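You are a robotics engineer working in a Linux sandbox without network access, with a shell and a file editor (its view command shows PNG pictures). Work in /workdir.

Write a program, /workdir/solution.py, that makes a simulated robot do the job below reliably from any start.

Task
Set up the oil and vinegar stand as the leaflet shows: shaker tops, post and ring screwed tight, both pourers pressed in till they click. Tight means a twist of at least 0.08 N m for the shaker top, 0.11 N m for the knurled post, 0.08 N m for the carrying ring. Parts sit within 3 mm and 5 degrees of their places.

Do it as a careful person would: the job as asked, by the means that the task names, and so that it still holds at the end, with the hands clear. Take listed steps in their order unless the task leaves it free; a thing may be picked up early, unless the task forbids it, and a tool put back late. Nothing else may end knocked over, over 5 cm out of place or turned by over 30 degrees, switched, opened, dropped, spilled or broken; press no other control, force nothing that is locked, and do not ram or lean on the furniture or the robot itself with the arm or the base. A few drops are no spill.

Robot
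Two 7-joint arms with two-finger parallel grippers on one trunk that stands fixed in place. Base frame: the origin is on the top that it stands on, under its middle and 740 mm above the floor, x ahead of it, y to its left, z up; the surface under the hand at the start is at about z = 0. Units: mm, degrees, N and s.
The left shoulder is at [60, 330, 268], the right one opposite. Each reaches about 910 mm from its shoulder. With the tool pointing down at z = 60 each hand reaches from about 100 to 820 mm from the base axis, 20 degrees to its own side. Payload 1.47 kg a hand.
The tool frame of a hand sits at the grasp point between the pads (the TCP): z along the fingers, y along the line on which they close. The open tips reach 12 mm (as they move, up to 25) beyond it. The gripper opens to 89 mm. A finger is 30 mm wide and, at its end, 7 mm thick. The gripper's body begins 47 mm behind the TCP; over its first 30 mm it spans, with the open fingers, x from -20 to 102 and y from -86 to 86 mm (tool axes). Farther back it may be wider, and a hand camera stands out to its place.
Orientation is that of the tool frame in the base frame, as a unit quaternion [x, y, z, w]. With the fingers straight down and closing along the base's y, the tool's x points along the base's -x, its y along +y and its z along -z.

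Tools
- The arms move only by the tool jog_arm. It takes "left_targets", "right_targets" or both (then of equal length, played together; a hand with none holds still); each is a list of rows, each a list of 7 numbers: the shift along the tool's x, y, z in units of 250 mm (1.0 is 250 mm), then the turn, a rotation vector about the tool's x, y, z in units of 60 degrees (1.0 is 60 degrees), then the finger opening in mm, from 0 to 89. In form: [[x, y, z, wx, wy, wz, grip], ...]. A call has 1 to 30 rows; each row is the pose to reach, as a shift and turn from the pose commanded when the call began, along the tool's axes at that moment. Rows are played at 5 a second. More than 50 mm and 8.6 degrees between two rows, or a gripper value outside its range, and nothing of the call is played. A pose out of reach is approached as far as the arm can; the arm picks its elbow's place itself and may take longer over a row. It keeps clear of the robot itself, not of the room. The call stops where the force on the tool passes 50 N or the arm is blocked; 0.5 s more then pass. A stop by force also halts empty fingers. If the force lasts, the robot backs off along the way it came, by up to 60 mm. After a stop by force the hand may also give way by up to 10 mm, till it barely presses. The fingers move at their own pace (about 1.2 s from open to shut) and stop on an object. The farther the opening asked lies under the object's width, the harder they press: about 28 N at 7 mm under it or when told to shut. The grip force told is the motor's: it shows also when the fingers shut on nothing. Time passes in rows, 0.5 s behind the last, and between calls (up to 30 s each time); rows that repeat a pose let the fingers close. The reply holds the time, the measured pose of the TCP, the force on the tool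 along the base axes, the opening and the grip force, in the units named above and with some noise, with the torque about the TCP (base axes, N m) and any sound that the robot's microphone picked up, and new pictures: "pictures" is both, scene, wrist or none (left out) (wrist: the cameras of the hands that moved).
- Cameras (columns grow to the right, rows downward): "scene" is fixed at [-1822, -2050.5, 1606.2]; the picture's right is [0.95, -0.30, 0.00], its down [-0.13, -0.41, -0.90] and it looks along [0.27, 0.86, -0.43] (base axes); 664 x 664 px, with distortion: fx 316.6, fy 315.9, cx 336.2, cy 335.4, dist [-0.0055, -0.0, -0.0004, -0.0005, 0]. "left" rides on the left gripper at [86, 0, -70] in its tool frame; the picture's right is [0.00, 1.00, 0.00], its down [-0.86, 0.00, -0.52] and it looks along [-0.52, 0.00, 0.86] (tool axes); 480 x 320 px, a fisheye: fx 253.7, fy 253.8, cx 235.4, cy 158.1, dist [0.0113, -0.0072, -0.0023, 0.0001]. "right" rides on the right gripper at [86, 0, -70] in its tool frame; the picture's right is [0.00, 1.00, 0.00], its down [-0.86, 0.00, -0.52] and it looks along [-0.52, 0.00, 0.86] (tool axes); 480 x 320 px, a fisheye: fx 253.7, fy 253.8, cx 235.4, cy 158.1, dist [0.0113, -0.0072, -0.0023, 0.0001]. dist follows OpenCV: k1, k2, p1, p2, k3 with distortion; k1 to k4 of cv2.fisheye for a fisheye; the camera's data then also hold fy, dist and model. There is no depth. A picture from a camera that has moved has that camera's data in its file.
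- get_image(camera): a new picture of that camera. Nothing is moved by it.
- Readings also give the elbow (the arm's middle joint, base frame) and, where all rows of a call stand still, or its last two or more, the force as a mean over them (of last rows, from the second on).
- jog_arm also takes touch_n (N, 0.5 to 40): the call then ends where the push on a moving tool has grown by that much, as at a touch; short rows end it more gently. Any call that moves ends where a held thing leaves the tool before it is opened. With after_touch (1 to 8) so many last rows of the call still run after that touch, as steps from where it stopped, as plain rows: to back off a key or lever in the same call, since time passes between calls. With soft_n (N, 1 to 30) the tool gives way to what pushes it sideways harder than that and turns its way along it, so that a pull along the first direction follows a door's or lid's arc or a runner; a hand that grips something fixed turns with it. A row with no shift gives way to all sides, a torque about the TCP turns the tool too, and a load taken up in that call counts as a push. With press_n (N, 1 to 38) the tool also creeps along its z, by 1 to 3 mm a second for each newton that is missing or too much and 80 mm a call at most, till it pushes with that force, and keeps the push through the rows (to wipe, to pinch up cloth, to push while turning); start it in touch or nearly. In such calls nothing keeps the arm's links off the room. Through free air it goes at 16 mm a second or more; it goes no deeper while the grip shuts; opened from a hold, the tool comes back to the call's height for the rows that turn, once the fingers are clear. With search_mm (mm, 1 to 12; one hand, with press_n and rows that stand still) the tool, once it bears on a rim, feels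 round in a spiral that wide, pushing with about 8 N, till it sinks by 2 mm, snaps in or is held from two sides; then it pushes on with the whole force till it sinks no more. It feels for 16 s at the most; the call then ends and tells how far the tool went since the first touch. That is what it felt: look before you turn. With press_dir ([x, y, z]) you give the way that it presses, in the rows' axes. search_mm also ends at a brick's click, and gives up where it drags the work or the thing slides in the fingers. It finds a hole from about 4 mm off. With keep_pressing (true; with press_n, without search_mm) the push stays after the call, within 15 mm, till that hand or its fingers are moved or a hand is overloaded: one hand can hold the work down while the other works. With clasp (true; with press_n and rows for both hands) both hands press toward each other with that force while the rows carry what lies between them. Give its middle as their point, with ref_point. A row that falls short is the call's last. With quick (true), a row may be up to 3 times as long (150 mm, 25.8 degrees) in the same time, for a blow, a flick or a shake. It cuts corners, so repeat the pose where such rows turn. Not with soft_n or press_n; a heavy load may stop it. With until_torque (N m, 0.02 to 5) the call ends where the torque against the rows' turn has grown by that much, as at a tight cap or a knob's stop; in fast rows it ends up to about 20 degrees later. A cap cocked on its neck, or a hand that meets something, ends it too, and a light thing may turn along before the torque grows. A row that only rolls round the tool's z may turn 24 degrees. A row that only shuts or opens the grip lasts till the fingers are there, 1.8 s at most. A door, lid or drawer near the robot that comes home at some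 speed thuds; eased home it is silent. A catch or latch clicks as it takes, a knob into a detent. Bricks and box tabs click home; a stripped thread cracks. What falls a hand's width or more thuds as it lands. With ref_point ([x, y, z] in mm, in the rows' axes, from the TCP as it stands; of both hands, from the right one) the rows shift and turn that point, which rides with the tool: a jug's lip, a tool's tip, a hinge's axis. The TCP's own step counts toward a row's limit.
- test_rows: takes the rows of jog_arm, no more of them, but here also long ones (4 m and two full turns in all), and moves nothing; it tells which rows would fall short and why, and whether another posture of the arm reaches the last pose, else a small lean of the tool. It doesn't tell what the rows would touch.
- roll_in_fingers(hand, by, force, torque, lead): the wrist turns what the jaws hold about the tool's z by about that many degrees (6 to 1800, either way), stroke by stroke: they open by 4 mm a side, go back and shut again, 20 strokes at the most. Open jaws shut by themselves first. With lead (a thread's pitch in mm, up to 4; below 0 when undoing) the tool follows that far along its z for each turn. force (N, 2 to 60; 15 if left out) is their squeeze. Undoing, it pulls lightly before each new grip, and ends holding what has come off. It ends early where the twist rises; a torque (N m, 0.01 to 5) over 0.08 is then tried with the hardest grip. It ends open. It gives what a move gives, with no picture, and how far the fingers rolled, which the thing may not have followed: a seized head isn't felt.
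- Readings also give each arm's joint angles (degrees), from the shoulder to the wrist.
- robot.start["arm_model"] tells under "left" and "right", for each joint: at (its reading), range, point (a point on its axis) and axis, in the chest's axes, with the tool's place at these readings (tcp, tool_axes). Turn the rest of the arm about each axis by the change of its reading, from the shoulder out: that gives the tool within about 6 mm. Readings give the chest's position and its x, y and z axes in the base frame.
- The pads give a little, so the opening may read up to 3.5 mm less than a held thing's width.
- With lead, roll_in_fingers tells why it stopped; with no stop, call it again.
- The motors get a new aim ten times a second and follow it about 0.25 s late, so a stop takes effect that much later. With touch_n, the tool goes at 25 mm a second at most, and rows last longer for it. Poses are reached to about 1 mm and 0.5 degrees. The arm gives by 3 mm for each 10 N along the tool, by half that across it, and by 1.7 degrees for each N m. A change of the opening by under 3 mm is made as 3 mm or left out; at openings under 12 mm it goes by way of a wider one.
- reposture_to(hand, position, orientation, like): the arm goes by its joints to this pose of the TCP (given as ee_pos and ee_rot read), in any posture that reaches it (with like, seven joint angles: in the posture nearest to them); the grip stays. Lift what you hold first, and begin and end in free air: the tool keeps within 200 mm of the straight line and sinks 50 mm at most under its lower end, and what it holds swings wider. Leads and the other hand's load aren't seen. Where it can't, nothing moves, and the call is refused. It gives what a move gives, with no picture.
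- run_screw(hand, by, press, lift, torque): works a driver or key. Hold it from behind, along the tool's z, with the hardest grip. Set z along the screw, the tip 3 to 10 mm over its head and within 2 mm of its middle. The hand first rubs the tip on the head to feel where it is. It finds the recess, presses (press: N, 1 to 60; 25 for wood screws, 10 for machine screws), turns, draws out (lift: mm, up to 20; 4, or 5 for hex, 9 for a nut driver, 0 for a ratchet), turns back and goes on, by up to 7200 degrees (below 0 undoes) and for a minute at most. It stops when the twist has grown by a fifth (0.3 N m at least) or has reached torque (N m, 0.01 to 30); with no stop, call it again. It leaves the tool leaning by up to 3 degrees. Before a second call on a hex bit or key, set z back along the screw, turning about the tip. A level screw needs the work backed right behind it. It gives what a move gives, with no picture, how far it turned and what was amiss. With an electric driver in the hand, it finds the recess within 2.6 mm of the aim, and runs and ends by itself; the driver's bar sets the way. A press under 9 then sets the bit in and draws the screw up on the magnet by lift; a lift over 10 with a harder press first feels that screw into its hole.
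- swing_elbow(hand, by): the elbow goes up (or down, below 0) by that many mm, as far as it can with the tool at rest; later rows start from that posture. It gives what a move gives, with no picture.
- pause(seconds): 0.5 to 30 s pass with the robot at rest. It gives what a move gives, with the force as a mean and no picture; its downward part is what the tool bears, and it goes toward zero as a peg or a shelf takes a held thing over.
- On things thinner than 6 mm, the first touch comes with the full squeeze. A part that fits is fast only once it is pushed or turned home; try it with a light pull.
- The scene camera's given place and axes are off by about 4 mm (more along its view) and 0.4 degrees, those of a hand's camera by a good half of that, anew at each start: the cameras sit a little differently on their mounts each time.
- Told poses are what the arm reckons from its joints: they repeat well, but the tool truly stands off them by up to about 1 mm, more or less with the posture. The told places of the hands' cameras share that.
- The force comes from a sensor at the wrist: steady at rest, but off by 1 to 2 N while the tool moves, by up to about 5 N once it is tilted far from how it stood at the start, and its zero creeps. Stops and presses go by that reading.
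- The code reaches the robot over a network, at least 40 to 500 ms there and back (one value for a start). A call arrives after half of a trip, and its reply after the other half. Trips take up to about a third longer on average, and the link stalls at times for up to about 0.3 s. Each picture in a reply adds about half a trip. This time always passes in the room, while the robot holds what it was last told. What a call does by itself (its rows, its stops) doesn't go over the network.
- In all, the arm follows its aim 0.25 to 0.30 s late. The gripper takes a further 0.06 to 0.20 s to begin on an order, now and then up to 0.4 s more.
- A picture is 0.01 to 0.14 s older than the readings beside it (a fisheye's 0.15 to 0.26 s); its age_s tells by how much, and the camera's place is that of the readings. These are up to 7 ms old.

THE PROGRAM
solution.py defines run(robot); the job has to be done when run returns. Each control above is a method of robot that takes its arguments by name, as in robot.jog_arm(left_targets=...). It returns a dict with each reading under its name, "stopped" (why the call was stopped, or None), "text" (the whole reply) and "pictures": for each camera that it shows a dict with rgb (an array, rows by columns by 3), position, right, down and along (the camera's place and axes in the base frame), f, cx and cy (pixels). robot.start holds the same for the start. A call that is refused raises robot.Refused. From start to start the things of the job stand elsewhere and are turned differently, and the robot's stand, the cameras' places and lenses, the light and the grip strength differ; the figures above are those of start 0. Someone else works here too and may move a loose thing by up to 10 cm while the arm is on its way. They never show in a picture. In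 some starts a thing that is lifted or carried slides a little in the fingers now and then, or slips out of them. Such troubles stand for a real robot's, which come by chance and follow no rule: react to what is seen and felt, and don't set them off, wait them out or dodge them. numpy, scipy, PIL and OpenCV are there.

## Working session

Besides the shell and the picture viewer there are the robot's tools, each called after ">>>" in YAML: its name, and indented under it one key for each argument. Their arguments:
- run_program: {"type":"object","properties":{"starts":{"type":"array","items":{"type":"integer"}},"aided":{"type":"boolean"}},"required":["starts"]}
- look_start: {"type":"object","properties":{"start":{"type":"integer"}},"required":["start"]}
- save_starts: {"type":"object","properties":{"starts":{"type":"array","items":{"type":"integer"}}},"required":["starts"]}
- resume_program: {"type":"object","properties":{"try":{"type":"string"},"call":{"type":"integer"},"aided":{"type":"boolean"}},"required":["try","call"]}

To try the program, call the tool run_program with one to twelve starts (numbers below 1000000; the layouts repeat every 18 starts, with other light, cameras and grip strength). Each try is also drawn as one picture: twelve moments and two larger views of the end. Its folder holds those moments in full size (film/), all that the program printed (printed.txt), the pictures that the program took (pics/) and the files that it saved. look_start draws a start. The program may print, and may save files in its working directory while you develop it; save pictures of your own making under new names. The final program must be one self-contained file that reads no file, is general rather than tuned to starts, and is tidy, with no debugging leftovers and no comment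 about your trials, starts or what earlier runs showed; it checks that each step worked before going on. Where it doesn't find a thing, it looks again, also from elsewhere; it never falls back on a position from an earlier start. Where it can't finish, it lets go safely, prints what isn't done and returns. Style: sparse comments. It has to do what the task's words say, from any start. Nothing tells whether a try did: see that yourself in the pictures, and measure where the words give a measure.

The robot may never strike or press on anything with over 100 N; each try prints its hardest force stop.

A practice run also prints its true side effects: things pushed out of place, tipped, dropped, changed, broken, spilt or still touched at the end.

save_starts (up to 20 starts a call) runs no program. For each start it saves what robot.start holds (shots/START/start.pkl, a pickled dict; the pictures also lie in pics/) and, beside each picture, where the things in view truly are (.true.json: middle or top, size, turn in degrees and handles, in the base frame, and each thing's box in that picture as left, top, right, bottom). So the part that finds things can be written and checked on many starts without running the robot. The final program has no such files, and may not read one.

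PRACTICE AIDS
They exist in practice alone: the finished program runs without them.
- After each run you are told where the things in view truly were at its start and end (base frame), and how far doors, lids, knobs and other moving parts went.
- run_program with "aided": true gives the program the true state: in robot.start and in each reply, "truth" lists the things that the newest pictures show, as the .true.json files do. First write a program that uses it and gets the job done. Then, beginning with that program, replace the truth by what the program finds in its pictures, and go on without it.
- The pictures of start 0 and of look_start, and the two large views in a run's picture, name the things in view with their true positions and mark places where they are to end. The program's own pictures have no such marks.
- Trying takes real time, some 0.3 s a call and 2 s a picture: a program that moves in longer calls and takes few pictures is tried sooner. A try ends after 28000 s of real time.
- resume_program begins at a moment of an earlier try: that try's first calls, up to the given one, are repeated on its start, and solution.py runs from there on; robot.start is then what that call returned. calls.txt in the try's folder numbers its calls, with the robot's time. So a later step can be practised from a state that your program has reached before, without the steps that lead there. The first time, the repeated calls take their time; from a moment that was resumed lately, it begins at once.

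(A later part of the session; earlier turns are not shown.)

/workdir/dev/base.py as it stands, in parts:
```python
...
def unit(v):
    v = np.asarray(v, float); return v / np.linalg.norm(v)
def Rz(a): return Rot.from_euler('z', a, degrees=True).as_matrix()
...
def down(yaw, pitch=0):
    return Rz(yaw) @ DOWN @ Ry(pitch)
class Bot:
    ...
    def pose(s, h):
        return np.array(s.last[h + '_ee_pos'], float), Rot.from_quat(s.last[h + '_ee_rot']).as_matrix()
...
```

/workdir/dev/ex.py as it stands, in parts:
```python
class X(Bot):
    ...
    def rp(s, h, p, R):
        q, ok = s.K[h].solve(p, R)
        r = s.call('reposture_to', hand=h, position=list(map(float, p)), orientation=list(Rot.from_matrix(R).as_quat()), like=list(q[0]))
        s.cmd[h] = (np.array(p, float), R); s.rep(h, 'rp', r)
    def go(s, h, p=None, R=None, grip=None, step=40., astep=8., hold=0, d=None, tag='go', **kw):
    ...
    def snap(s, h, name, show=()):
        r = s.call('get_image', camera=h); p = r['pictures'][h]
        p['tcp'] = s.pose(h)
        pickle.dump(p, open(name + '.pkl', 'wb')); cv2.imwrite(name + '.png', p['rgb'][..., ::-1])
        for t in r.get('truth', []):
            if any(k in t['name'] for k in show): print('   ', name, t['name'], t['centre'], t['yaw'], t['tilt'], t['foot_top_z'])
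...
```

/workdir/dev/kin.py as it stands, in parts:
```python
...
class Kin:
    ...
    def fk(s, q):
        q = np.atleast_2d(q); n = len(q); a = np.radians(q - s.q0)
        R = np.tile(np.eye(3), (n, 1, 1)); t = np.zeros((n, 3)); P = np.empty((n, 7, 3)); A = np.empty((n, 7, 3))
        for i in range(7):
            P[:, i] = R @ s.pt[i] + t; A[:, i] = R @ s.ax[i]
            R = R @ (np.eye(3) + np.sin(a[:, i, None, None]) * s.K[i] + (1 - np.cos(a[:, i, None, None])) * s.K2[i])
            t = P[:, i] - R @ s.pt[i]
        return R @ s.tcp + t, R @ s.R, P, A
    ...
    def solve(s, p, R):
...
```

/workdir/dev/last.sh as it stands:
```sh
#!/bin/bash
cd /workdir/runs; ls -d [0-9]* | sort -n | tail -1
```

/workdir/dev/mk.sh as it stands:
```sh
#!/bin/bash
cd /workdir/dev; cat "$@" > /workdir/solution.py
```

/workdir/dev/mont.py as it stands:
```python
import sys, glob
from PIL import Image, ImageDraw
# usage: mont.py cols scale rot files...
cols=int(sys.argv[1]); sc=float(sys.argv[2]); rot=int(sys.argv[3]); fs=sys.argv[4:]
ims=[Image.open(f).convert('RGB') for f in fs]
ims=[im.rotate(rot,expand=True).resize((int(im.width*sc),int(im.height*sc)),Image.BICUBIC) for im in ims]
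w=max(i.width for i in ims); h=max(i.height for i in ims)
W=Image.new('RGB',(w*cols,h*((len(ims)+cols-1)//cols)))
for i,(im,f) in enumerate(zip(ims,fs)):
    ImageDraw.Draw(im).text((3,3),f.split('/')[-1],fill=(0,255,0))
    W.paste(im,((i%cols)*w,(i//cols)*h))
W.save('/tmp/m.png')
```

>>> resume_program:
  try: "runs/006_start3"
  call: 48
  aided: true

```text
start 3: the program ran to its end; ended at 248 s after 27 calls; force stops 0; side effects: none; picture: runs/007_start3/film.png
truly, at the start (base frame, mm): salt shaker middle [440.0, -34.0, 29.0], turned 135.0 degrees; pepper shaker middle [413.0, 78.0, 29.0], turned 157.0 degrees; oil bottle middle [339.0, 270.0, 58.0], turned 158.0 degrees; vinegar bottle middle [395.0, 381.0, 58.0], turned -55.0 degrees; shaker top middle [126.0, -165.0, 9.0], turned -25.0 degrees; shaker top middle [212.0, -271.0, 9.0], turned -120.0 degrees; knurled post middle [358.0, -142.0, 75.0], turned -94.0 degrees; carrying ring middle [172.0, -12.0, 7.0], turned 73.0 degrees; pourer middle [542.0, -191.0, 11.0], turned -102.0 degrees; pourer middle [210.0, -130.0, 11.0], turned 128.0 degrees; fittings block middle [353.0, -202.0, 10.0], turned -94.0 degrees; marble plinth middle [305.0, 50.0, 20.0], turned -90.0 degrees; leaflet middle [636.0, 133.0, 133.0], turned -92.0 degrees
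truly, at the end (base frame, mm): salt shaker middle [269.0, 95.0, 49.0], turned -178.0 degrees; pepper shaker middle [269.0, 4.0, 49.0], turned -180.0 degrees; oil bottle middle [339.0, 270.0, 58.0], turned 158.0 degrees; vinegar bottle middle [395.0, 381.0, 58.0], turned -55.0 degrees; shaker top middle [269.0, 95.0, 77.0], turned 158.0 degrees; shaker top middle [212.0, -271.0, 9.0], turned -120.0 degrees; knurled post middle [317.0, 50.0, 90.0], turned -94.0 degrees; carrying ring middle [172.0, -12.0, 7.0], turned 73.0 degrees; pourer middle [542.0, -191.0, 11.0], turned -102.0 degrees; pourer middle [210.0, -130.0, 11.0], turned 128.0 degrees; marble plinth middle [305.0, 50.0, 20.0], turned -90.0 degrees; fittings block middle [353.0, -202.0, 10.0], turned -94.0 degrees; leaflet middle [636.0, 133.0, 133.0], turned -92.0 degrees
2  18 125  -1  54  56] t 138.3
    c knurled post [317.0, 50.0, 110.0] -94.0 0 [40.0, 180.0]
13 go [316.8, 49.8, 155.8] z [ 0.  0. -1.] yaw -179.9 w 20.0 27.6 F [-0.1, 0.1, -2.8] T [0.02, -0.07, -0.01] stopped in row 18 (right hand): the force on the tool changed by as much as was asked; the commanded pose now   q [ 38   3  18 126  -1  51  57] t 142.5
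    d knurled post [317.0, 50.0, 94.0] -94.0 0 [24.0, 164.0]
15 go [316.9, 50.1, 155.7] z [ 0. -0. -1.] yaw 160.0 w 20.0 27.5 F [-2.0, -2.7, 3.2] T [0.0, 0.0, 0.02]   q [ 38   3  18 126  -1  51  77] t 143.9
16 go [316.9, 50.2, 155.7] z [ 0. -0. -1.] yaw 140.1 w 20.0 28.1 F [-1.3, -1.1, 2.5] T [0.01, -0.01, 0.01]   q [ 39   3  17 126  -1  51  97] t 145.3
17 go [317.0, 50.2, 155.6] z [ 0. -0. -1.] yaw 119.9 w 20.0 28.0 F [-0.5, 0.1, 0.3] T [0.0, -0.04, -0.02]   q [ 39   3  17 126  -1  51 117] t 146.7
18 go [317.1, 50.3, 155.5] z [ 0. -0. -1.] yaw 100.1 w 20.0 27.7 F [-0.5, -0.9, 2.5] T [0.01, -0.03, 0.01]   q [ 40   3  16 126  -1  51 137] t 148.1
19 go [317.2, 50.3, 155.4] z [ 0. -0. -1.] yaw 79.9 w 20.0 28.0 F [-0.4, -1.1, 2.7] T [0.02, 0.0, 0.02]   q [ 40   3  16 126  -1  51 157] t 149.4
20 go [317.3, 50.3, 155.4] z [-0. -0. -1.] yaw 61.4 w 20.0 27.8 F [-0.8, -0.8, 2.6] T [0.01, -0.03, 0.03]  {'right hand out of reach, approached as far as the arm can': 'row 3 (row 3: joint 7 at its end (1 is at the shoulder); short by 0.0 mm and 1.0 degrees)'} q [ 41   3  15 126  -1  51 175] t 150.6
    e knurled post [317.0, 50.0, 93.0] 147.0 0 [23.0, 163.0]
22 roll {'by': 360, 'force': 15, 'lead': 1.25, 'torque': 0.2} [317.2, 50.6, 153.1] z [ 0.01  0.   -1.  ] yaw -118.8 w 31.2 0.0 F [-0.2, -0.2, -0.2] T [0.03, -0.02, 0.0]  {'fingers rolled': 360.0, 'strokes': 4} q [ 32   3  24 126  -2  50  -4] t 186.3
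    j0 knurled post [317.0, 50.0, 92.0] 147.0 0 [22.0, 162.0]
24 roll {'by': 360, 'force': 15, 'lead': 1.25, 'torque': 0.2} [317.3, 50.1, 151.1] z [ 0.01  0.01 -1.  ] yaw -118.9 w 31.2 0.0 F [0.0, 0.0, -0.1] T [0.01, 0.0, -0.01]  {'fingers rolled': 360.0, 'strokes': 4} q [ 30   4  26 127  -2  50  -4] t 214.4
    j1 knurled post [317.0, 50.0, 91.0] 147.0 0 [21.0, 161.0]
26 roll {'by': 360, 'force': 15, 'lead': 1.25, 'torque': 0.2} [317.4, 49.3, 149.8] z [ 0.01  0.01 -1.  ] yaw -64.7 w 31.2 0.0 F [-0.1, -0.2, -0.3] T [0.04, 0.0, -0.01] the twist at the wrist rose to the torque asked for {'fingers rolled': 237.0, 'strokes': 5} q [ 27   3  29 127  -2  49 -58] t 248.3
    j2 knurled post [317.0, 50.0, 90.0] -94.0 0 [20.0, 160.0]
```

```bash
cd /workdir/runs/$(/workdir/dev/last.sh); pwd; head -c 2500 printed.txt;  python3 /workdir/dev/mont.py 3 1.3 180 [a-e].png j0.png
```

```text
/workdir/runs/007_start3
1 go [269.0, 94.9, 248.7] z [-0.    0.01 -1.  ] yaw -143.9 w 44.8 0.0 F [-0.2, -0.2, -0.3] T [0.03, -0.03, 0.0]   q [162 -38 -81 111 -38  78  56] t 123.8
2 rp [358.1, -142.6, 259.3] z [ 0.  0. -1.] yaw -179.9 w 44.8 0.0 F [-0.2, 0.0, -0.1] T [-0.01, -0.02, 0.0]   q [ 32 -24   1 135   0  69  32] t 127.3
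3 go [357.4, -142.1, 184.1] z [ 0.  0. -1.] yaw -179.9 w 44.8 0.0 F [-0.2, -0.3, -0.2] T [0.04, -0.02, 0.0]   q [ 31 -20   1 144   0  55  32] t 128.7
    a knurled post [358.0, -142.0, 75.0] -94.0 0 [5.0, 145.0]
5 go [357.7, -142.3, 136.8] z [ 0.  0. -1.] yaw -179.9 w 44.8 0.1 F [-0.2, -0.3, -0.4] T [0.05, -0.03, -0.01]   q [ 31 -15   1 149   0  46  32] t 130.6
6 go [357.7, -142.2, 136.7] z [ 0.  0. -1.] yaw -179.9 w 20.0 27.9 F [-0.3, -0.3, -0.3] T [0.03, -0.03, -0.01]   q [ 31 -15   1 149   0  46  32] t 132.1
7 go [357.5, -141.9, 165.1] z [ 0.  0. -1.] yaw -179.9 w 20.0 27.8 F [-0.3, -0.3, -2.2] T [0.04, -0.04, 0.0]   q [ 31 -18   2 146   1  52  32] t 133.5
8 go [357.8, -142.6, 229.8] z [ 0.  0. -1.] yaw -179.9 w 20.0 28.3 F [-0.2, -0.2, -2.1] T [0.03, -0.02, 0.0]   q [ 30 -23   2 139   1  64  31] t 134.9
    b knurled post [358.0, -142.0, 168.0] -94.0 0 [98.0, 238.0]
10 go [316.7, 50.0, 229.8] z [ 0.  0. -1.] yaw -179.9 w 20.0 27.6 F [-0.4, -0.4, -1.9] T [0.05, -0.04, 0.0]   q [ 38  -2  18 119   1  63  55] t 136.9
11 go [316.8, 49.8, 171.9] z [ 0.  0. -1.] yaw -179.9 w 20.0 27.9 F [-0.4, -0.2, -2.1] T [0.04, -0.05, -0.01]   q [ 38   2  18 125  -1  54  56] t 138.3
    c knurled post [317.0, 50.0, 110.0] -94.0 0 [40.0, 180.0]
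13 go [316.8, 49.8, 155.8] z [ 0.  0. -1.] yaw -179.9 w 20.0 27.6 F [-0.1, 0.1, -2.8] T [0.02, -0.07, -0.01] stopped in row 18 (right hand): the force on the tool changed by as much as was asked; the commanded pose now   q [ 38   3  18 126  -1  51  57] t 142.5
    d knurled post [317.0, 50.0, 94.0] -94.0 0 [24.0, 164.0]
15 go [316.9, 50.1, 155.7] z [ 0. -0. -1.] yaw 160.0 w 20.0 27.5 F [-2.0, -2.7, 3.2] T [0.0, 0.0, 0.02]   q [ 38   3  18 126  -1  51  77] t 143.9
16 go [316.9, 50.2, 155.7] z [ 0. -0. -1.] yaw 140.1 w 20.0 28.1 F [-1.3, -1.1, 2.5] T [0.01, -0.01, 0.01]   q [ 39   3  17 126  -1  51  97] t 145.3
17 go [317.0, 50.2, 155.6] z [ 0. -0. -1.] yaw 119.9 w 20.0 28.0 F [-0.5, 0.1, 0.3] T [0.0, -0.04, -0.02]   q [ 39   3  17 126  -1  51 117] t 146.7
18 go [317.1, 50.3, 155.5] z [ 0. -0. -1.] yaw 100.1 w 20.0 27.7 F [-0.5, -0.9, 2.5] T [0.01, -0.03, 0.01]   q [ 40   3  16 126  -1  51 137] t 148.1
19 go [317.2, 50.3, 155.4] z [ 0. -
```

View /tmp/m.png

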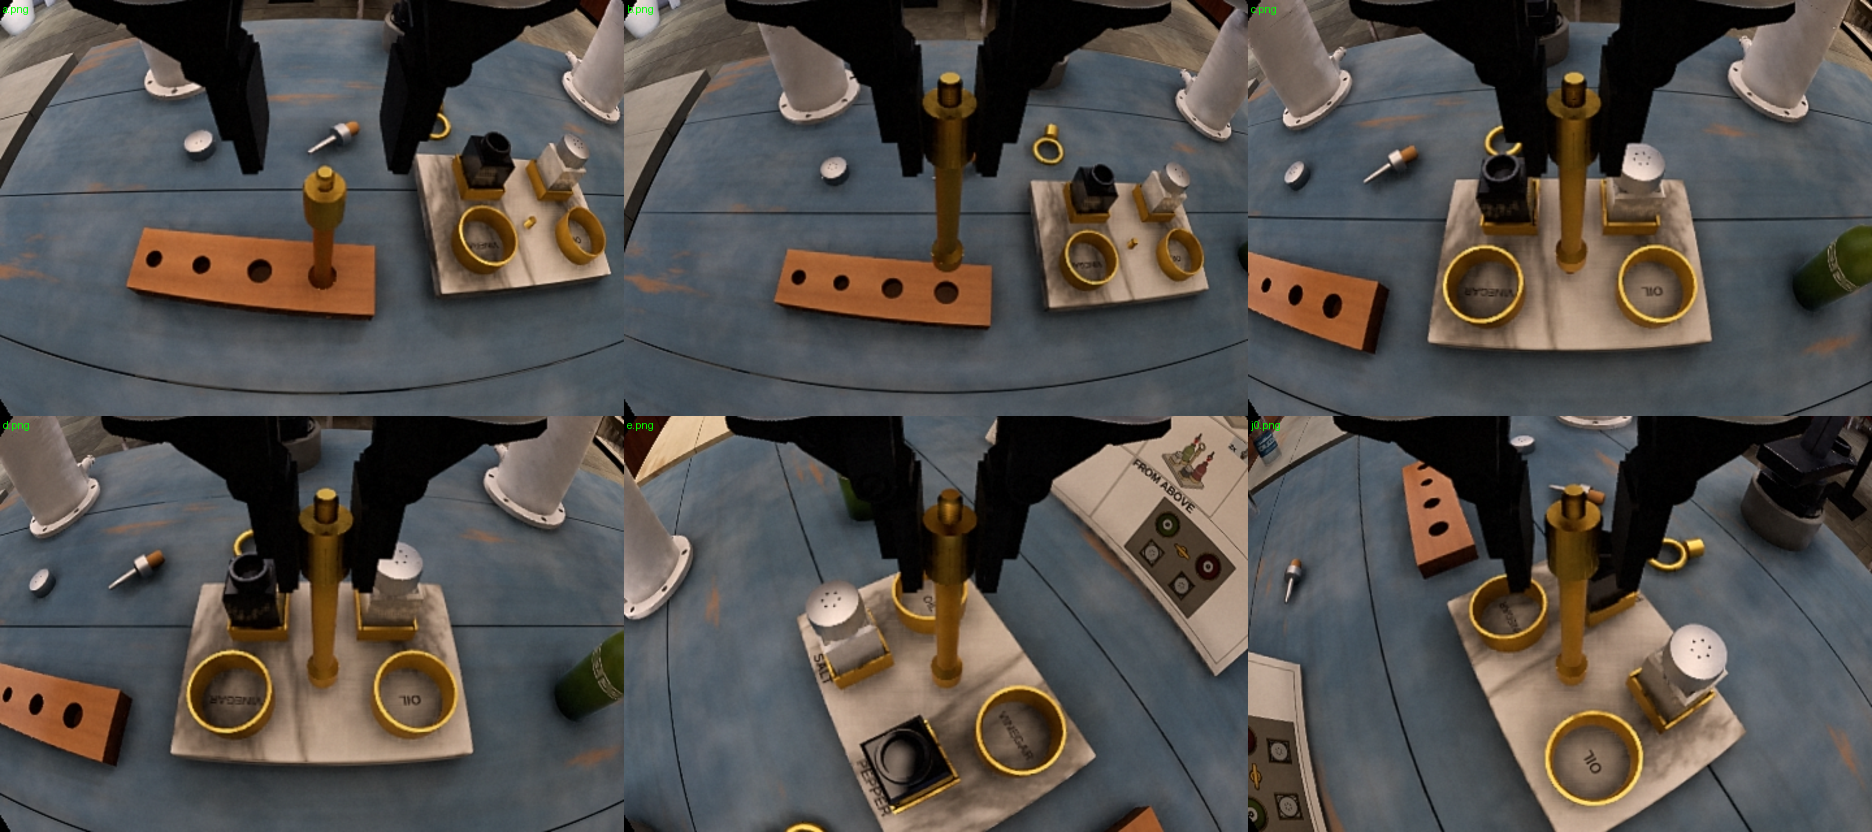

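```bash
cd /workdir/dev; cat > t2.py <<'EOF'
exec(open('base.py').read()); exec(open('kin.py').read())
st=pickle.load(open('/workdir/shots/3/start.pkl','rb'))
k=Kin(st,'right')
for r in (330,450,600):
  for pitch in (-90,-65,45):
    print('r',r,'pitch',pitch)
    for yaw in range(0,360,30):
        R=down(yaw,pitch); p=np.array([60+r,-330,140])
        q,ok=k.solve(p,R); P=k.fk(q)[2][0]
        if ok[0]: print('  ',yaw,np.round(R[:,2],2),np.round(q[0]).astype(int),'elbow z %d wrist z %d'%(P[3,2],P[5,2]))
EOF
python3 t2.py
```

```text
r 330 pitch -90
   30 [ 0.87  0.5  -0.  ] [-46   5   0 173 104  90   2] elbow z 555 wrist z 215
   60 [ 0.5   0.87 -0.  ] [-47  17   0 151  74  93  12] elbow z 533 wrist z 214
   90 [ 0.  1. -0.] [-39  29   0 128  53 104  18] elbow z 497 wrist z 212
   120 [-0.5   0.87 -0.  ] [-28  41   0 105  37 118  20] elbow z 453 wrist z 211
   150 [-0.87  0.5  -0.  ] [-15  51   0  86  21 131  14] elbow z 410 wrist z 213
   180 [-1.  0. -0.] [  0  56   0  77   0 138   0] elbow z 389 wrist z 215
   210 [-0.87 -0.5  -0.  ] [ 15  51   0  85 -21 131 -14] elbow z 410 wrist z 213
   240 [-0.5  -0.87 -0.  ] [ 28  41   0 105 -37 118 -20] elbow z 453 wrist z 211
   270 [-0. -1. -0.] [ 39  29   0 128 -53 104 -18] elbow z 497 wrist z 212
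   300 [ 0.5  -0.87 -0.  ] [ 47  17   0 151 -74  93 -12] elbow z 533 wrist z 214
   330 [ 0.87 -0.5  -0.  ] [  47    5    0  173 -103   90   -2] elbow z 555 wrist z 215
r 330 pitch -65
   30 [ 0.78  0.45 -0.42] [-24 -29   0 177 107  50  34] elbow z 549 wrist z 301
   60 [ 0.45  0.78 -0.42] [-37  -7   0 158  71  72  30] elbow z 565 wrist z 303
   90 [ 0.    0.91 -0.42] [-33  10   0 137  49  86  27] elbow z 548 wrist z 305
   120 [-0.45  0.78 -0.42] [-24  23   0 117  32  99  22] elbow z 518 wrist z 307
   150 [-0.78  0.45 -0.42] [-13  32   0 102  17 110  13] elbow z 490 wrist z 311
   180 [-0.91  0.   -0.42] [  0  35   0  96   0 114   0] elbow z 477 wrist z 313
   210 [-0.78 -0.45 -0.42] [ 13  32   0 102 -16 110 -13] elbow z 490 wrist z 311
   240 [-0.45 -0.78 -0.42] [ 24  23   0 117 -32  99 -22] elbow z 518 wrist z 307
   270 [-0.   -0.91 -0.42] [ 34  10   0 137 -49  86 -27] elbow z 548 wrist z 305
   300 [ 0.45 -0.78 -0.42] [ 37  -7   0 158 -71  72 -30] elbow z 565 wrist z 303
   330 [ 0.78 -0.45 -0.42] [  24  -29    0  177 -107   50  -34] elbow z 549 wrist z 301
r 330 pitch 45
   30 [-0.61 -0.35 -0.71] [ 10  15   0 117 -14  91 165] elbow z 537 wrist z 366
   60 [-0.35 -0.61 -0.71] [ 19   7   0 128 -28  83 153] elbow z 552 wrist z 362
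   90 [-0.   -0.71 -0.71] [ 25  -5   0 144 -43  70 141] elbow z 564 wrist z 356
   120 [ 0.35 -0.61 -0.71] [ 24 -20   0 160 -61  54 128] elbow z 561 wrist z 347
   150 [ 0.61 -0.35 -0.71] [  6 -35   0 173 -85  25 111] elbow z 538 wrist z 333
   210 [ 0.61  0.35 -0.71] [  -6  -35    0  173   85   24 -111] elbow z 538 wrist z 333
   240 [ 0.35  0.61 -0.71] [ -24  -20    0  160   61   54 -128] elbow z 561 wrist z 347
   270 [ 0.    0.71 -0.71] [ -25   -5    0  144   43   70 -141] elbow z 564 wrist z 356
   300 [-0.35  0.61 -0.71] [ -19    7    0  128   28   83 -153] elbow z 552 wrist z 362
   330 [-0.61  0.35 -0.71] [ -10   15    0  117   14   91 -165] elbow z 537 wrist z 366
r 450 pitch -90
   30 [ 0.87  0.5  -0.  ] [-26  14   0 156 123  85   8] elbow z 539 wrist z 215
   60 [ 0.5   0.87 -0.  ] [-33  26   0 134  87  91  20] elbow z 507 wrist z 211
   90 [ 0.  1. -0.] [-31  41   0 106  63 106  29] elbow z 454 wrist z 206
   120 [-0.5   0.87 -0.  ] [-24  59   0  72  48 127  34] elbow z 372 wrist z 203
   240 [-0.5  -0.87 -0.  ] [ 24  59   0  72 -48 127 -34] elbow z 372 wrist z 203
   270 [-0. -1. -0.] [ 31  41   0 106 -63 106 -29] elbow z 454 wrist z 206
   300 [ 0.5  -0.87 -0.  ] [ 33  26   0 134 -87  91 -20] elbow z 507 wrist z 211
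   330 [ 0.87 -0.5  -0.  ] [  26   14    0  156 -123   85   -8] elbow z 539 wrist z 215
r 450 pitch -65
   30 [ 0.78  0.45 -0.42] [-14  -4   0 154 119  46  28] elbow z 563 wrist z 304
   60 [ 0.45  0.78 -0.42] [-25   9   0 139  80  67  35] elbow z 548 wrist z 300
   90 [ 0.    0.91 -0.42] [-26  25   0 115  55  86  36] elbow z 511 wrist z 300
   120 [-0.45  0.78 -0.42] [-20  41   0  88  37 106  31] elbow z 455 wrist z 302
   150 [-0.78  0.45 -0.42] [-11  57   0  59  21 126  21] elbow z 385 wrist z 308
   180 [-0.91  0.   -0.42] [  0  68   0  38   0 139   0] elbow z 331 wrist z 313
   210 [-0.78 -0.45 -0.42] [ 11  57   0  59 -21 126 -21] elbow z 385 wrist z 308
   240 [-0.45 -0.78 -0.42] [ 20  41   0  88 -37 106 -31] elbow z 455 wrist z 302
   270 [-0.   -0.91 -0.42] [ 26  25   0 115 -55  86 -36] elbow z 511 wrist z 300
   300 [ 0.45 -0.78 -0.42] [ 25   9   0 139 -80  67 -35] elbow z 548 wrist z 300
   330 [ 0.78 -0.45 -0.42] [  14   -4    0  154 -119   46  -28] elbow z 563 wrist z 304
r 450 pitch 45
   30 [-0.61 -0.35 -0.71] [  9  37   0  84 -15 102 161] elbow z 472 wrist z 365
   60 [-0.35 -0.61 -0.71] [ 16  27   0 101 -30  88 146] elbow z 506 wrist z 359
   90 [-0.   -0.71 -0.71] [ 19  14   0 121 -45  70 135] elbow z 539 wrist z 352
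   120 [ 0.35 -0.61 -0.71] [ 16   1   0 139 -65  49 125] elbow z 559 wrist z 345
   150 [ 0.61 -0.35 -0.71] [  3  -6   0 149 -95  23 120] elbow z 565 wrist z 341
   180 [ 0.71 -0.   -0.71] [  0  -2   0 164   0 -27   0] elbow z 562 wrist z 260
   210 [ 0.61  0.35 -0.71] [  -3   -6    0  149   95   23 -120] elbow z 565 wrist z 341
   240 [ 0.35  0.61 -0.71] [ -16    1    0  139   65   49 -125] elbow z 559 wrist z 345
   270 [ 0.    0.71 -0.71] [ -19   14    0  121   45   70 -135] elbow z 539 wrist z 352
   300 [-0.35  0.61 -0.71] [ -16   27    0  101   30   88 -146] elbow z 506 wrist z 359
   330 [-0.61  0.35 -0.71] [  -9   37    0   84   15  102 -161] elbow z 472 wrist z 365
r 600 pitch -90
   30 [ 0.87  0.5  -0.  ] [-16  29   0 129 132  74  16] elbow z 499 wrist z 212
   60 [ 0.5   0.87 -0.  ] [-24  42   0 106  95  87  32] elbow z 452 wrist z 204
   90 [ 0.  1. -0.] [-24  63   0  67  74 108  47] elbow z 352 wrist z 191
   270 [-0. -1. -0.] [ 24  63   0  67 -74 108 -47] elbow z 352 wrist z 191
   300 [ 0.5  -0.87 -0.  ] [ 24  42   0 106 -95  87 -32] elbow z 452 wrist z 204
   330 [ 0.87 -0.5  -0.  ] [  16   29    0  129 -132   74  -16] elbow z 499 wrist z 212
r 600 pitch -65
   30 [ 0.78  0.45 -0.42] [ -8  19   0 124 119  40  35] elbow z 528 wrist z 300
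   60 [ 0.45  0.78 -0.42] [-18  30   0 109  81  64  46] elbow z 497 wrist z 291
   90 [ 0.    0.91 -0.42] [-20  49   0  77  58  91  50] elbow z 422 wrist z 288
   270 [-0.   -0.91 -0.42] [ 21  49   0  77 -58  91 -50] elbow z 422 wrist z 288
   300 [ 0.45 -0.78 -0.42] [ 18  30   0 109 -81  64 -46] elbow z 497 wrist z 291
   330 [ 0.78 -0.45 -0.42] [   9   19    0  124 -119   40  -35] elbow z 528 wrist z 300
r 600 pitch 45
   60 [-0.35 -0.61 -0.71] [ 14  64   0  38 -33 109 132] elbow z 348 wrist z 350
   90 [-0.   -0.71 -0.71] [ 15  39   0  83 -44  77 123] elbow z 462 wrist z 343
   120 [ 0.35 -0.61 -0.71] [ 12  25   0 108 -61  50 115] elbow z 512 wrist z 336
   150 [ 0.61 -0.35 -0.71] [  2  18   0 120 -84  22 108] elbow z 531 wrist z 331
   180 [ 0.71 -0.   -0.71] [  0  19   0 134   0 -17   0] elbow z 528 wrist z 260
   210 [ 0.61  0.35 -0.71] [  -2   18    0  120   84   22 -108] elbow z 531 wrist z 331
   240 [ 0.35  0.61 -0.71] [ -12   25    0  108   61   50 -115] elbow z 512 wrist z 336
   270 [ 0.    0.71 -0.71] [ -15   39    0   83   44   77 -123] elbow z 462 wrist z 344
   300 [-0.35  0.61 -0.71] [ -13   64    0   38   33  109 -132] elbow z 348 wrist z 350
```

```bash
cd /workdir/dev; cat >> ex.py <<'EOF'
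def lying(az, tilt):
    """part frame: z along its axis, y level, x upward-ish"""
    z = np.array([np.cos(np.radians(az)) * np.sin(np.radians(tilt)), np.sin(np.radians(az)) * np.sin(np.radians(tilt)), np.cos(np.radians(tilt))])
    y = unit(np.cross(z, [0, 0, 1])); return np.stack([np.cross(y, z), y, z], 1)
def tipd(w): return 12 + np.sqrt(55**2 - (35.465 - (89 - w) / 2)**2) - 42.04
EOF
cat > e1.py <<'EOF'
def run(robot):
    b = X(robot)
    h = 'right'
    b.go(h, d=[0, 0, 130], grip=60)
    Rp = lying(-17, 98); o = np.array([172, -12, 7.]) - 28.5 * Rp[:, 2]
    g = o + 35.5 * Rp[:, 2]
    R = down(163, 0)
    p = g + [0, 0, tipd(43) + 1.5 - g[2]]
    b.rp(h, p + [0, 0, 260], R)
    b.go(h, p + [0, 0, 50], hold=2); b.snap(h, 'a', ['ring'])
    b.go(h, p, step=15, hold=2)
    b.go(h, grip=30); b.snap(h, 'b', ['ring'])
    p1, R1 = b.pose(h); Rh, ph = R1.T @ Rp, R1.T @ (o - p1); print(Rh, ph)
    b.go(h, d=[0, 0, 60], hold=2); b.snap(h, 'c', ['ring'])
    b.go(h, d=[0, 0, 200])
    Rt = Rz(180) @ Rh.T; pt = np.array([317, 50, 160]) - Rt @ ph
    print(Rt, b.K[h].solve(pt, Rt))
    b.rp(h, pt + [0, 0, 100], Rt); b.snap(h, 'd', ['ring'])
    b.go(h, pt + [0, 0, 8], hold=2); b.snap(h, 'e', ['ring'])
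    b.go(h, pt + [0, 0, -14], step=1, touch_n=3); b.snap(h, 'f', ['ring'])
    b.go(h, grip=60); b.snap(h, 'g', ['ring'])
    b.go(h, d=-60 * Rt[:, 2]); b.snap(h, 'h', ['ring'])
    b.go(h, d=[0, 0, 120])
    b.rp(h, [317, 50, 300], down(180))
    b.go(h, [317, 50, 250], hold=2); b.snap(h, 'i', ['ring'])
EOF
./mk.sh base.py kin.py ex.py e1.py; tail -3 /workdir/runs/007_start3/calls.txt
```

```text
73 214.4 s get_image
74 248.3 s roll_in_fingers
75 248.4 s get_image
```

>>> resume_program:
  try: "runs/007_start3"
  call: 74
  aided: true

```text
start 3: the program ran to its end; ended at 278 s after 24 calls; force stops 0; side effects: none; picture: runs/008_start3/film.png
truly, at the start (base frame, mm): salt shaker middle [440.0, -34.0, 29.0], turned 135.0 degrees; pepper shaker middle [413.0, 78.0, 29.0], turned 157.0 degrees; oil bottle middle [339.0, 270.0, 58.0], turned 158.0 degrees; vinegar bottle middle [395.0, 381.0, 58.0], turned -55.0 degrees; shaker top middle [126.0, -165.0, 9.0], turned -25.0 degrees; shaker top middle [212.0, -271.0, 9.0], turned -120.0 degrees; knurled post middle [358.0, -142.0, 75.0], turned -94.0 degrees; carrying ring middle [172.0, -12.0, 7.0], turned 73.0 degrees; pourer middle [542.0, -191.0, 11.0], turned -102.0 degrees; pourer middle [210.0, -130.0, 11.0], turned 128.0 degrees; fittings block middle [353.0, -202.0, 10.0], turned -94.0 degrees; marble plinth middle [305.0, 50.0, 20.0], turned -90.0 degrees; leaflet middle [636.0, 133.0, 133.0], turned -92.0 degrees
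truly, at the end (base frame, mm): salt shaker middle [269.0, 95.0, 49.0], turned -178.0 degrees; pepper shaker middle [269.0, 4.0, 49.0], turned -180.0 degrees; oil bottle middle [339.0, 270.0, 58.0], turned 158.0 degrees; vinegar bottle middle [395.0, 381.0, 58.0], turned -55.0 degrees; shaker top middle [269.0, 95.0, 77.0], turned 158.0 degrees; shaker top middle [212.0, -271.0, 9.0], turned -120.0 degrees; knurled post middle [317.0, 50.0, 90.0], turned -94.0 degrees; carrying ring middle [317.0, 50.0, 183.0], turned 90.0 degrees; pourer middle [542.0, -191.0, 11.0], turned -102.0 degrees; pourer middle [210.0, -130.0, 11.0], turned 128.0 degrees; marble plinth middle [305.0, 50.0, 20.0], turned -90.0 degrees; fittings block middle [353.0, -202.0, 10.0], turned -94.0 degrees; leaflet middle [636.0, 133.0, 133.0], turned -92.0 degrees
carrying ring [172.0, -13.0, 7.0] 73.0 98 [-6.0, 20.0]
[[ 0.14  0.    0.99]
 [-0.    1.   -0.  ]
 [-0.99 -0.    0.14]] [-35.2   -0.47  13.86]
8 go [178.2, -14.2, 84.8] z [ 0. -0. -1.] yaw 163.0 w 40.7 26.1 F [0.1, 0.1, -0.8] T [-0.02, 0.01, 0.0]   q [ 69 -10   1 155   0  36  86] t 260.2
    c carrying ring [172.0, -12.0, 67.0] 73.0 98 [54.0, 80.0]
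10 go [179.0, -14.4, 285.2] z [ 0. -0. -1.] yaw 163.0 w 40.7 26.0 F [0.0, 0.0, -0.8] T [-0.01, 0.02, -0.02]   q [ 68 -28   1 134   0  74  86] t 262.2
[[-0.14  0.    0.99]
 [-0.   -1.    0.  ]
 [ 0.99 -0.    0.14]] (array([[ 92.6 ,  21.89,   0.  , 137.2 , -90.54,  98.48, 158.88]]), array([ True]))
11 rp [298.2, 49.3, 292.4] z [0.99 0.   0.14] yaw -179.7 w 40.7 26.5 F [0.0, 0.1, -0.8] T [0.01, -0.02, -0.01]   q [ 84   5   8 141 -93  99 145] t 264.8
    d carrying ring [317.0, 49.0, 288.0] 90.0 1 [260.0, 317.0]
13 go [298.6, 49.4, 200.3] z [0.99 0.   0.14] yaw -179.9 w 40.7 26.1 F [-0.1, 0.0, -0.9] T [0.0, -0.04, -0.01]   q [ 89  20   3 138 -91  99 158] t 266.5
    e carrying ring [317.0, 49.0, 196.0] 90.0 1 [167.0, 225.0]
15 go [298.6, 49.7, 187.1] z [0.99 0.   0.14] yaw -179.8 w 40.7 26.0 F [0.2, 1.3, -1.9] T [-0.07, -0.01, 0.05] stopped in row 15 (right hand): the force on the tool changed by as much as was asked; the commanded pose now   q [ 89  23   4 137 -91  99 159] t 270.1
    f carrying ring [317.0, 50.0, 183.0] 90.0 0 [154.0, 211.0]
17 go [298.6, 49.7, 186.9] z [0.99 0.   0.14] yaw -179.8 w 59.6 0.1 F [0.0, 0.0, -0.3] T [0.0, -0.06, 0.0]   q [ 89  23   3 137 -91 100 160] t 271.4
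    g carrying ring [317.0, 50.0, 183.0] 90.0 0 [154.0, 211.0]
19 go [282.1, 49.6, 184.9] z [0.99 0.   0.14] yaw -179.8 w 59.6 0.0 F [0.1, 0.1, -0.5] T [0.01, -0.07, -0.03]  {'right hand out of reach, approached as far as the arm can': "row 1 (row 1: the arm would meet the robot's body; short by 14.0 mm and 0.0 degrees)"} q [ 90  24   5 137 -89 101 160] t 272.2
    h carrying ring [317.0, 50.0, 183.0] 90.0 0 [154.0, 211.0]
21 go [282.1, 48.9, 304.7] z [ 0.99 -0.    0.14] yaw -180.0 w 59.6 0.0 F [0.1, 0.1, -0.5] T [0.01, -0.08, -0.01]   q [ 89   3   6 140 -91 100 143] t 273.7
22 rp [317.1, 50.0, 300.2] z [-0. -0. -1.] yaw 179.8 w 59.6 0.0 F [0.0, -0.1, -0.4] T [0.02, 0.01, -0.01]   q [ 56  -4   0 109   0  75  56] t 276.2
23 go [316.6, 50.3, 249.4] z [-0.   -0.01 -1.  ] yaw 179.8 w 59.6 0.1 F [0.2, -0.1, -0.5] T [0.02, 0.03, 0.0]   q [ 56  -3   0 116   0  67  56] t 277.6
    i carrying ring [317.0, 50.0, 183.0] 90.0 0 [154.0, 211.0]
```

```bash
cd /workdir/runs/$(/workdir/dev/last.sh); pwd; head -c 2000 printed.txt;  python3 /workdir/dev/mont.py 3 1.3 180 [a-i].png
```

```text
/workdir/runs/008_start3
1 go [316.9, 48.2, 279.3] z [ 0.    0.01 -1.  ] yaw -64.6 w 60.1 0.0 F [0.0, -0.2, -1.0] T [0.0, 0.01, 0.01]   q [ 27  -5  28 114   3  70 -62] t 249.7
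2 rp [178.9, -14.7, 284.8] z [ 0.  0. -1.] yaw 163.0 w 60.3 0.0 F [0.0, 0.2, -0.3] T [-0.02, 0.02, 0.0]   q [ 69 -28   1 134   0  74  86] t 253.3
3 go [179.0, -14.2, 74.4] z [ 0. -0. -1.] yaw 163.0 w 60.3 0.0 F [0.0, -0.2, -0.5] T [0.04, 0.01, 0.0]   q [ 66  -8   4 155   1  33  86] t 255.5
    a carrying ring [172.0, -12.0, 7.0] 73.0 98 [-6.0, 20.0]
5 go [178.6, -14.5, 24.7] z [ 0. -0. -1.] yaw 163.0 w 60.3 0.1 F [0.0, -0.3, -0.1] T [0.04, 0.0, 0.0]   q [ 65   2   5 156   0  22  87] t 257.4
6 go [178.5, -14.5, 24.9] z [ 0. -0. -1.] yaw 163.0 w 40.7 26.0 F [-0.1, -0.3, 0.2] T [0.02, -0.01, -0.01]   q [ 65   1   4 156   0  22  87] t 258.8
    b carrying ring [172.0, -13.0, 7.0] 73.0 98 [-6.0, 20.0]
[[ 0.14  0.    0.99]
 [-0.    1.   -0.  ]
 [-0.99 -0.    0.14]] [-35.2   -0.47  13.86]
8 go [178.2, -14.2, 84.8] z [ 0. -0. -1.] yaw 163.0 w 40.7 26.1 F [0.1, 0.1, -0.8] T [-0.02, 0.01, 0.0]   q [ 69 -10   1 155   0  36  86] t 260.2
    c carrying ring [172.0, -12.0, 67.0] 73.0 98 [54.0, 80.0]
10 go [179.0, -14.4, 285.2] z [ 0. -0. -1.] yaw 163.0 w 40.7 26.0 F [0.0, 0.0, -0.8] T [-0.01, 0.02, -0.02]   q [ 68 -28   1 134   0  74  86] t 262.2
[[-0.14  0.    0.99]
 [-0.   -1.    0.  ]
 [ 0.99 -0.    0.14]] (array([[ 92.6 ,  21.89,   0.  , 137.2 , -90.54,  98.48, 158.88]]), array([ True]))
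11 rp [298.2, 49.3, 292.4] z [0.99 0.   0.14] yaw -179.7 w 40.7 26.5 F [0.0, 0.1, -0.8] T [0.01, -0.02, -0.01]   q [ 84   5   8 141 -93  99 145] t 264.8
    d carrying ring [317.0, 49.0, 288.0] 90.0 1 [260.0, 317.0]
13 go [298.6, 49.4, 200.3] z [0.99 0.   0.14] yaw -179.9 w 40.7 26.1 F [-0.1, 0.0, -0.9] T [0.0, -0.04, -0.01]   q [ 89  20   3 138 -91  99 158] t 266.5
    e carrying ring [317.0, 49.0, 196.0] 90.0 1 [167.0, 225.0]
15 go [298.6, 49.7, 187.1] z [0.99 0.   0.14] yaw -179.8 w 40.7 26.0 F [0.2, 1.3, -1.9] T [-0.07, -0.01, 0.05] stopped
```

View /tmp/m.png

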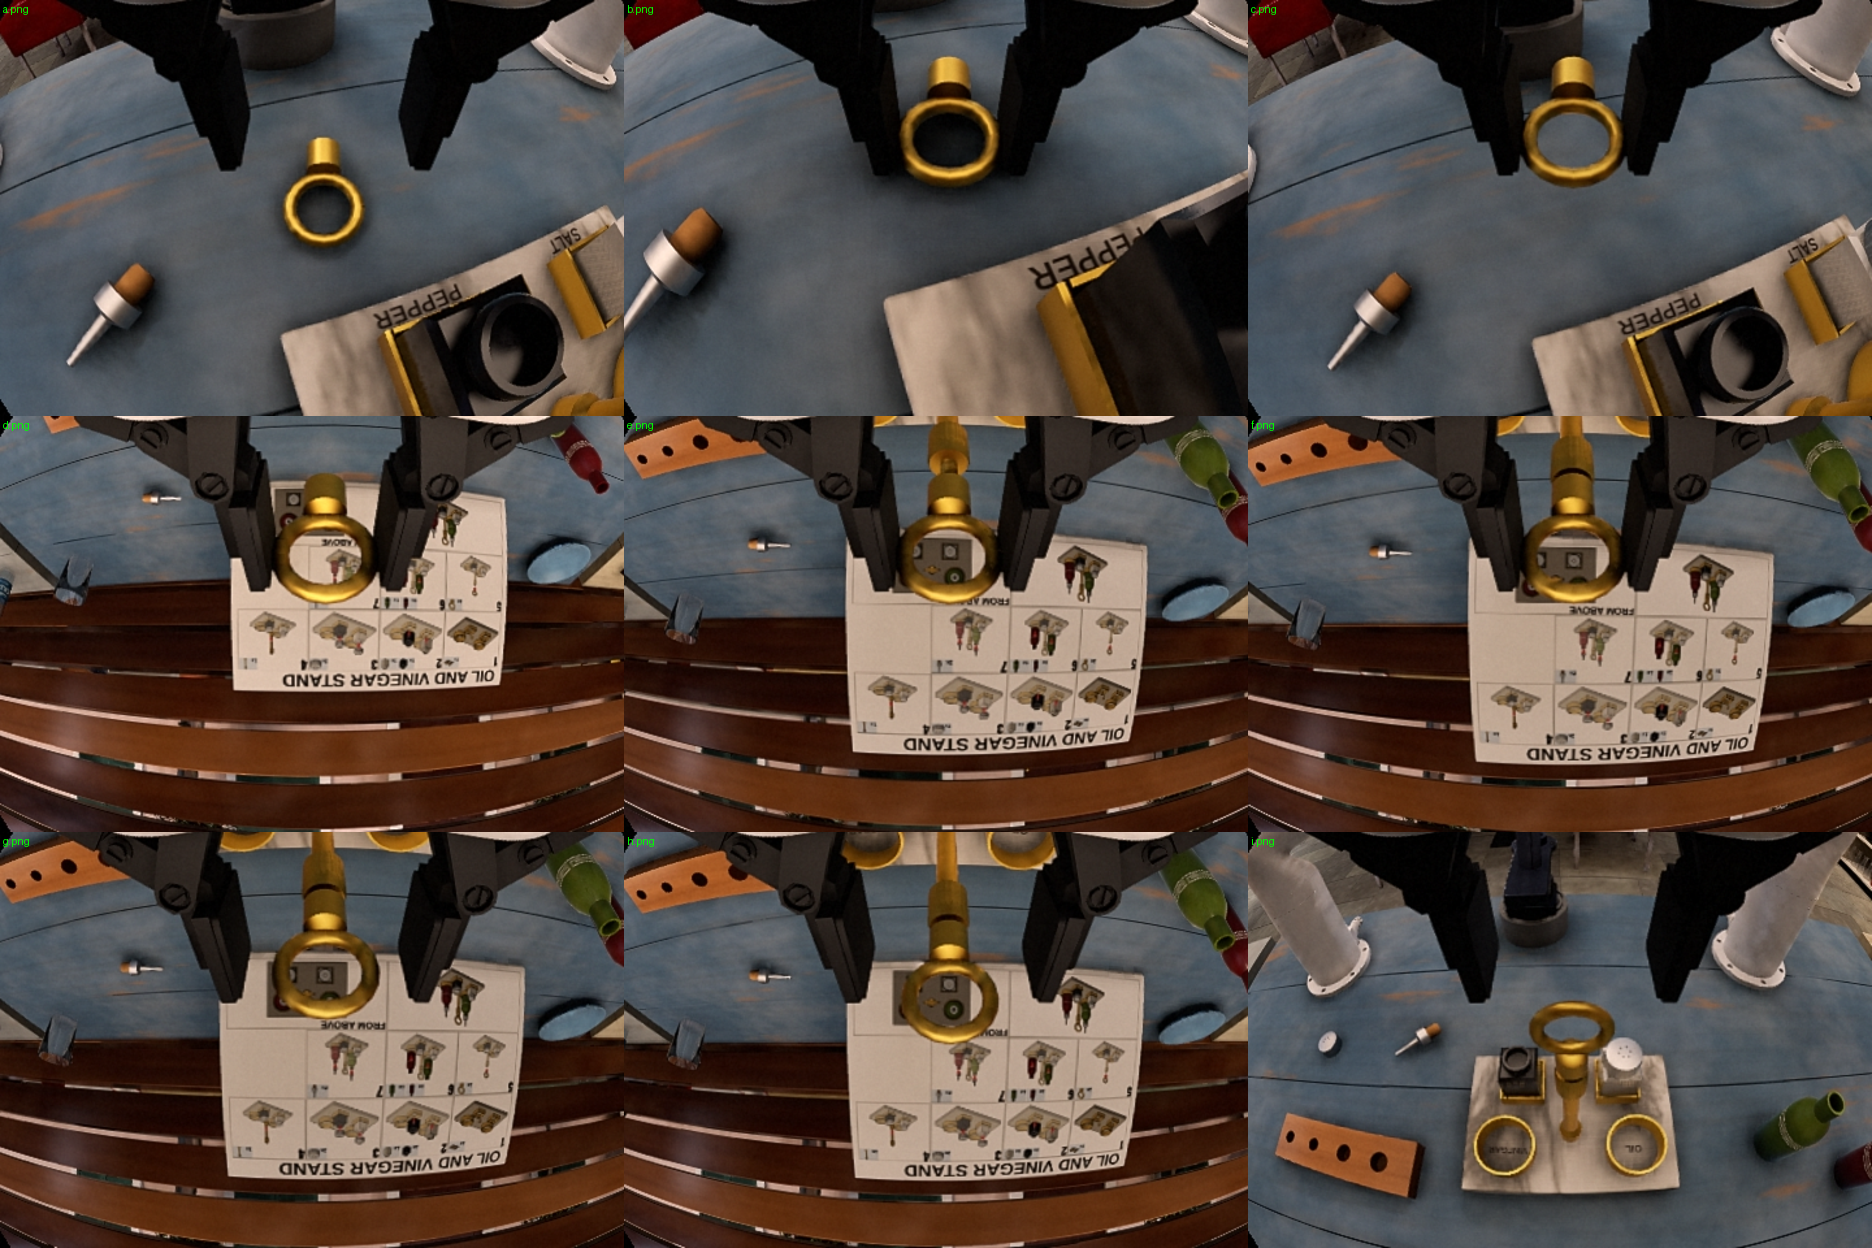

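```bash
cd /workdir/dev; cat > e1.py <<'EOF'
def run(robot):
    b = X(robot)
    h = 'right'
    c = np.array([317, 50, 0.])
    b.go(h, c + [0, 0, 250], down(270), grip=56, astep=22)
    z = 214
    b.go(h, c + [0, 0, z], hold=1)
    for i in range(8):
        b.go(h, grip=0)
        if i == 0: b.snap(h, 'a', ['ring'])
        R = b.cmd[h][1]
        r = b.go(h, R=R @ Rz(179.9), d=[0, 0, -.6], astep=12, until_torque=0.1, hold=2)
        if r['stopped']: print(r['stopped']); break
        b.go(h, grip=56)
        b.go(h, R=R, astep=22)
    b.snap(h, 'b', ['ring', 'post'])
    for i in range(14):
        b.go(h, R=b.cmd[h][1] @ Rz(1.5 if i < 8 else 4), hold=2)
        if i % 2: b.snap(h, 'c', ['ring', 'post'])
EOF
./mk.sh base.py kin.py ex.py e1.py; tail -3 /workdir/runs/008_start3/calls.txt
```

```text
96 276.2 s reposture_to
97 277.6 s jog_arm
98 277.6 s get_image
```

>>> resume_program:
  try: "runs/008_start3"
  call: 97
  aided: true

```text
start 3: the program crashed; ended at 275 s after 1 calls; force stops 0; side effects: none; picture: runs/009_start3/film.png
truly, at the start (base frame, mm): salt shaker middle [440.0, -34.0, 29.0], turned 135.0 degrees; pepper shaker middle [413.0, 78.0, 29.0], turned 157.0 degrees; oil bottle middle [339.0, 270.0, 58.0], turned 158.0 degrees; vinegar bottle middle [395.0, 381.0, 58.0], turned -55.0 degrees; shaker top middle [126.0, -165.0, 9.0], turned -25.0 degrees; shaker top middle [212.0, -271.0, 9.0], turned -120.0 degrees; knurled post middle [358.0, -142.0, 75.0], turned -94.0 degrees; carrying ring middle [172.0, -12.0, 7.0], turned 73.0 degrees; pourer middle [542.0, -191.0, 11.0], turned -102.0 degrees; pourer middle [210.0, -130.0, 11.0], turned 128.0 degrees; fittings block middle [353.0, -202.0, 10.0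], turned -94.0 degrees; marble plinth middle [305.0, 50.0, 20.0], turned -90.0 degrees; leaflet middle [636.0, 133.0, 133.0], turned -92.0 degrees
truly, at the end (base frame, mm): salt shaker middle [269.0, 95.0, 49.0], turned -178.0 degrees; pepper shaker middle [269.0, 4.0, 49.0], turned -180.0 degrees; oil bottle middle [339.0, 270.0, 58.0], turned 158.0 degrees; vinegar bottle middle [395.0, 381.0, 58.0], turned -55.0 degrees; shaker top middle [269.0, 95.0, 77.0], turned 158.0 degrees; knurled post middle [317.0, 50.0, 90.0], turned -94.0 degrees; carrying ring middle [317.0, 50.0, 183.0], turned 90.0 degrees; pourer middle [542.0, -191.0, 11.0], turned -102.0 degrees; pourer middle [210.0, -130.0, 11.0], turned 128.0 degrees; marble plinth middle [305.0, 50.0, 20.0], turned -90.0 degrees; leaflet middle [636.0, 133.0, 133.0], turned -92.0 degrees; fittings block middle [353.0, -202.0, 10.0], turned -94.0 degrees
Traceback (most recent call last):
  File "solution.py", line 146, in run
    b.go(h, c + [0, 0, 250], down(270), grip=56, astep=22)
    ~~~~^^^^^^^^^^^^^^^^^^^^^^^^^^^^^^^^^^^^^^^^^^^^^^^^^^
  File "solution.py", line 120, in go
    r = s.call('jog_arm', **{h + '_targets': [[float(x) for x in a] for a in rows]}, **{'pictures': 'none', **kw})
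  File "solution.py", line 21, in call
    r = getattr(s.r, name)(**kw)
Refused: row 1 steps farther than a row can; nothing moved
```

```bash
cd /workdir/runs/$(/workdir/dev/last.sh); pwd; cut -c1-230 printed.txt | sed 's/z \[[^]]*\]//' | head -32
```

```text
/workdir/runs/009_start3
Traceback (most recent call last):
  File "solution.py", line 146, in run
    b.go(h, c + [0, 0, 250], down(270), grip=56, astep=22)
    ~~~~^^^^^^^^^^^^^^^^^^^^^^^^^^^^^^^^^^^^^^^^^^^^^^^^^^
  File "solution.py", line 120, in go
    r = s.call('jog_arm', **{h + '_targets': [[float(x) for x in a] for a in rows]}, **{'pictures': 'none', **kw})
  File "solution.py", line 21, in call
    r = getattr(s.r, name)(**kw)
Refused: row 1 steps farther than a row can; nothing moved
```

```bash
cd /workdir/dev; sed -i 's/b.go(h, c + \[0, 0, 250\], down(270), grip=56, astep=22)/b.go(h, c + [0, 0, 250], down(270), grip=56)/; s/r = b.go(h, R=R @ Rz(179.9), d=\[0, 0, -.6\], astep=12/r = b.go(h, R=R @ Rz(179.9), astep=12/' e1.py; ./mk.sh base.py kin.py ex.py e1.py
```

```text
(no output)
```

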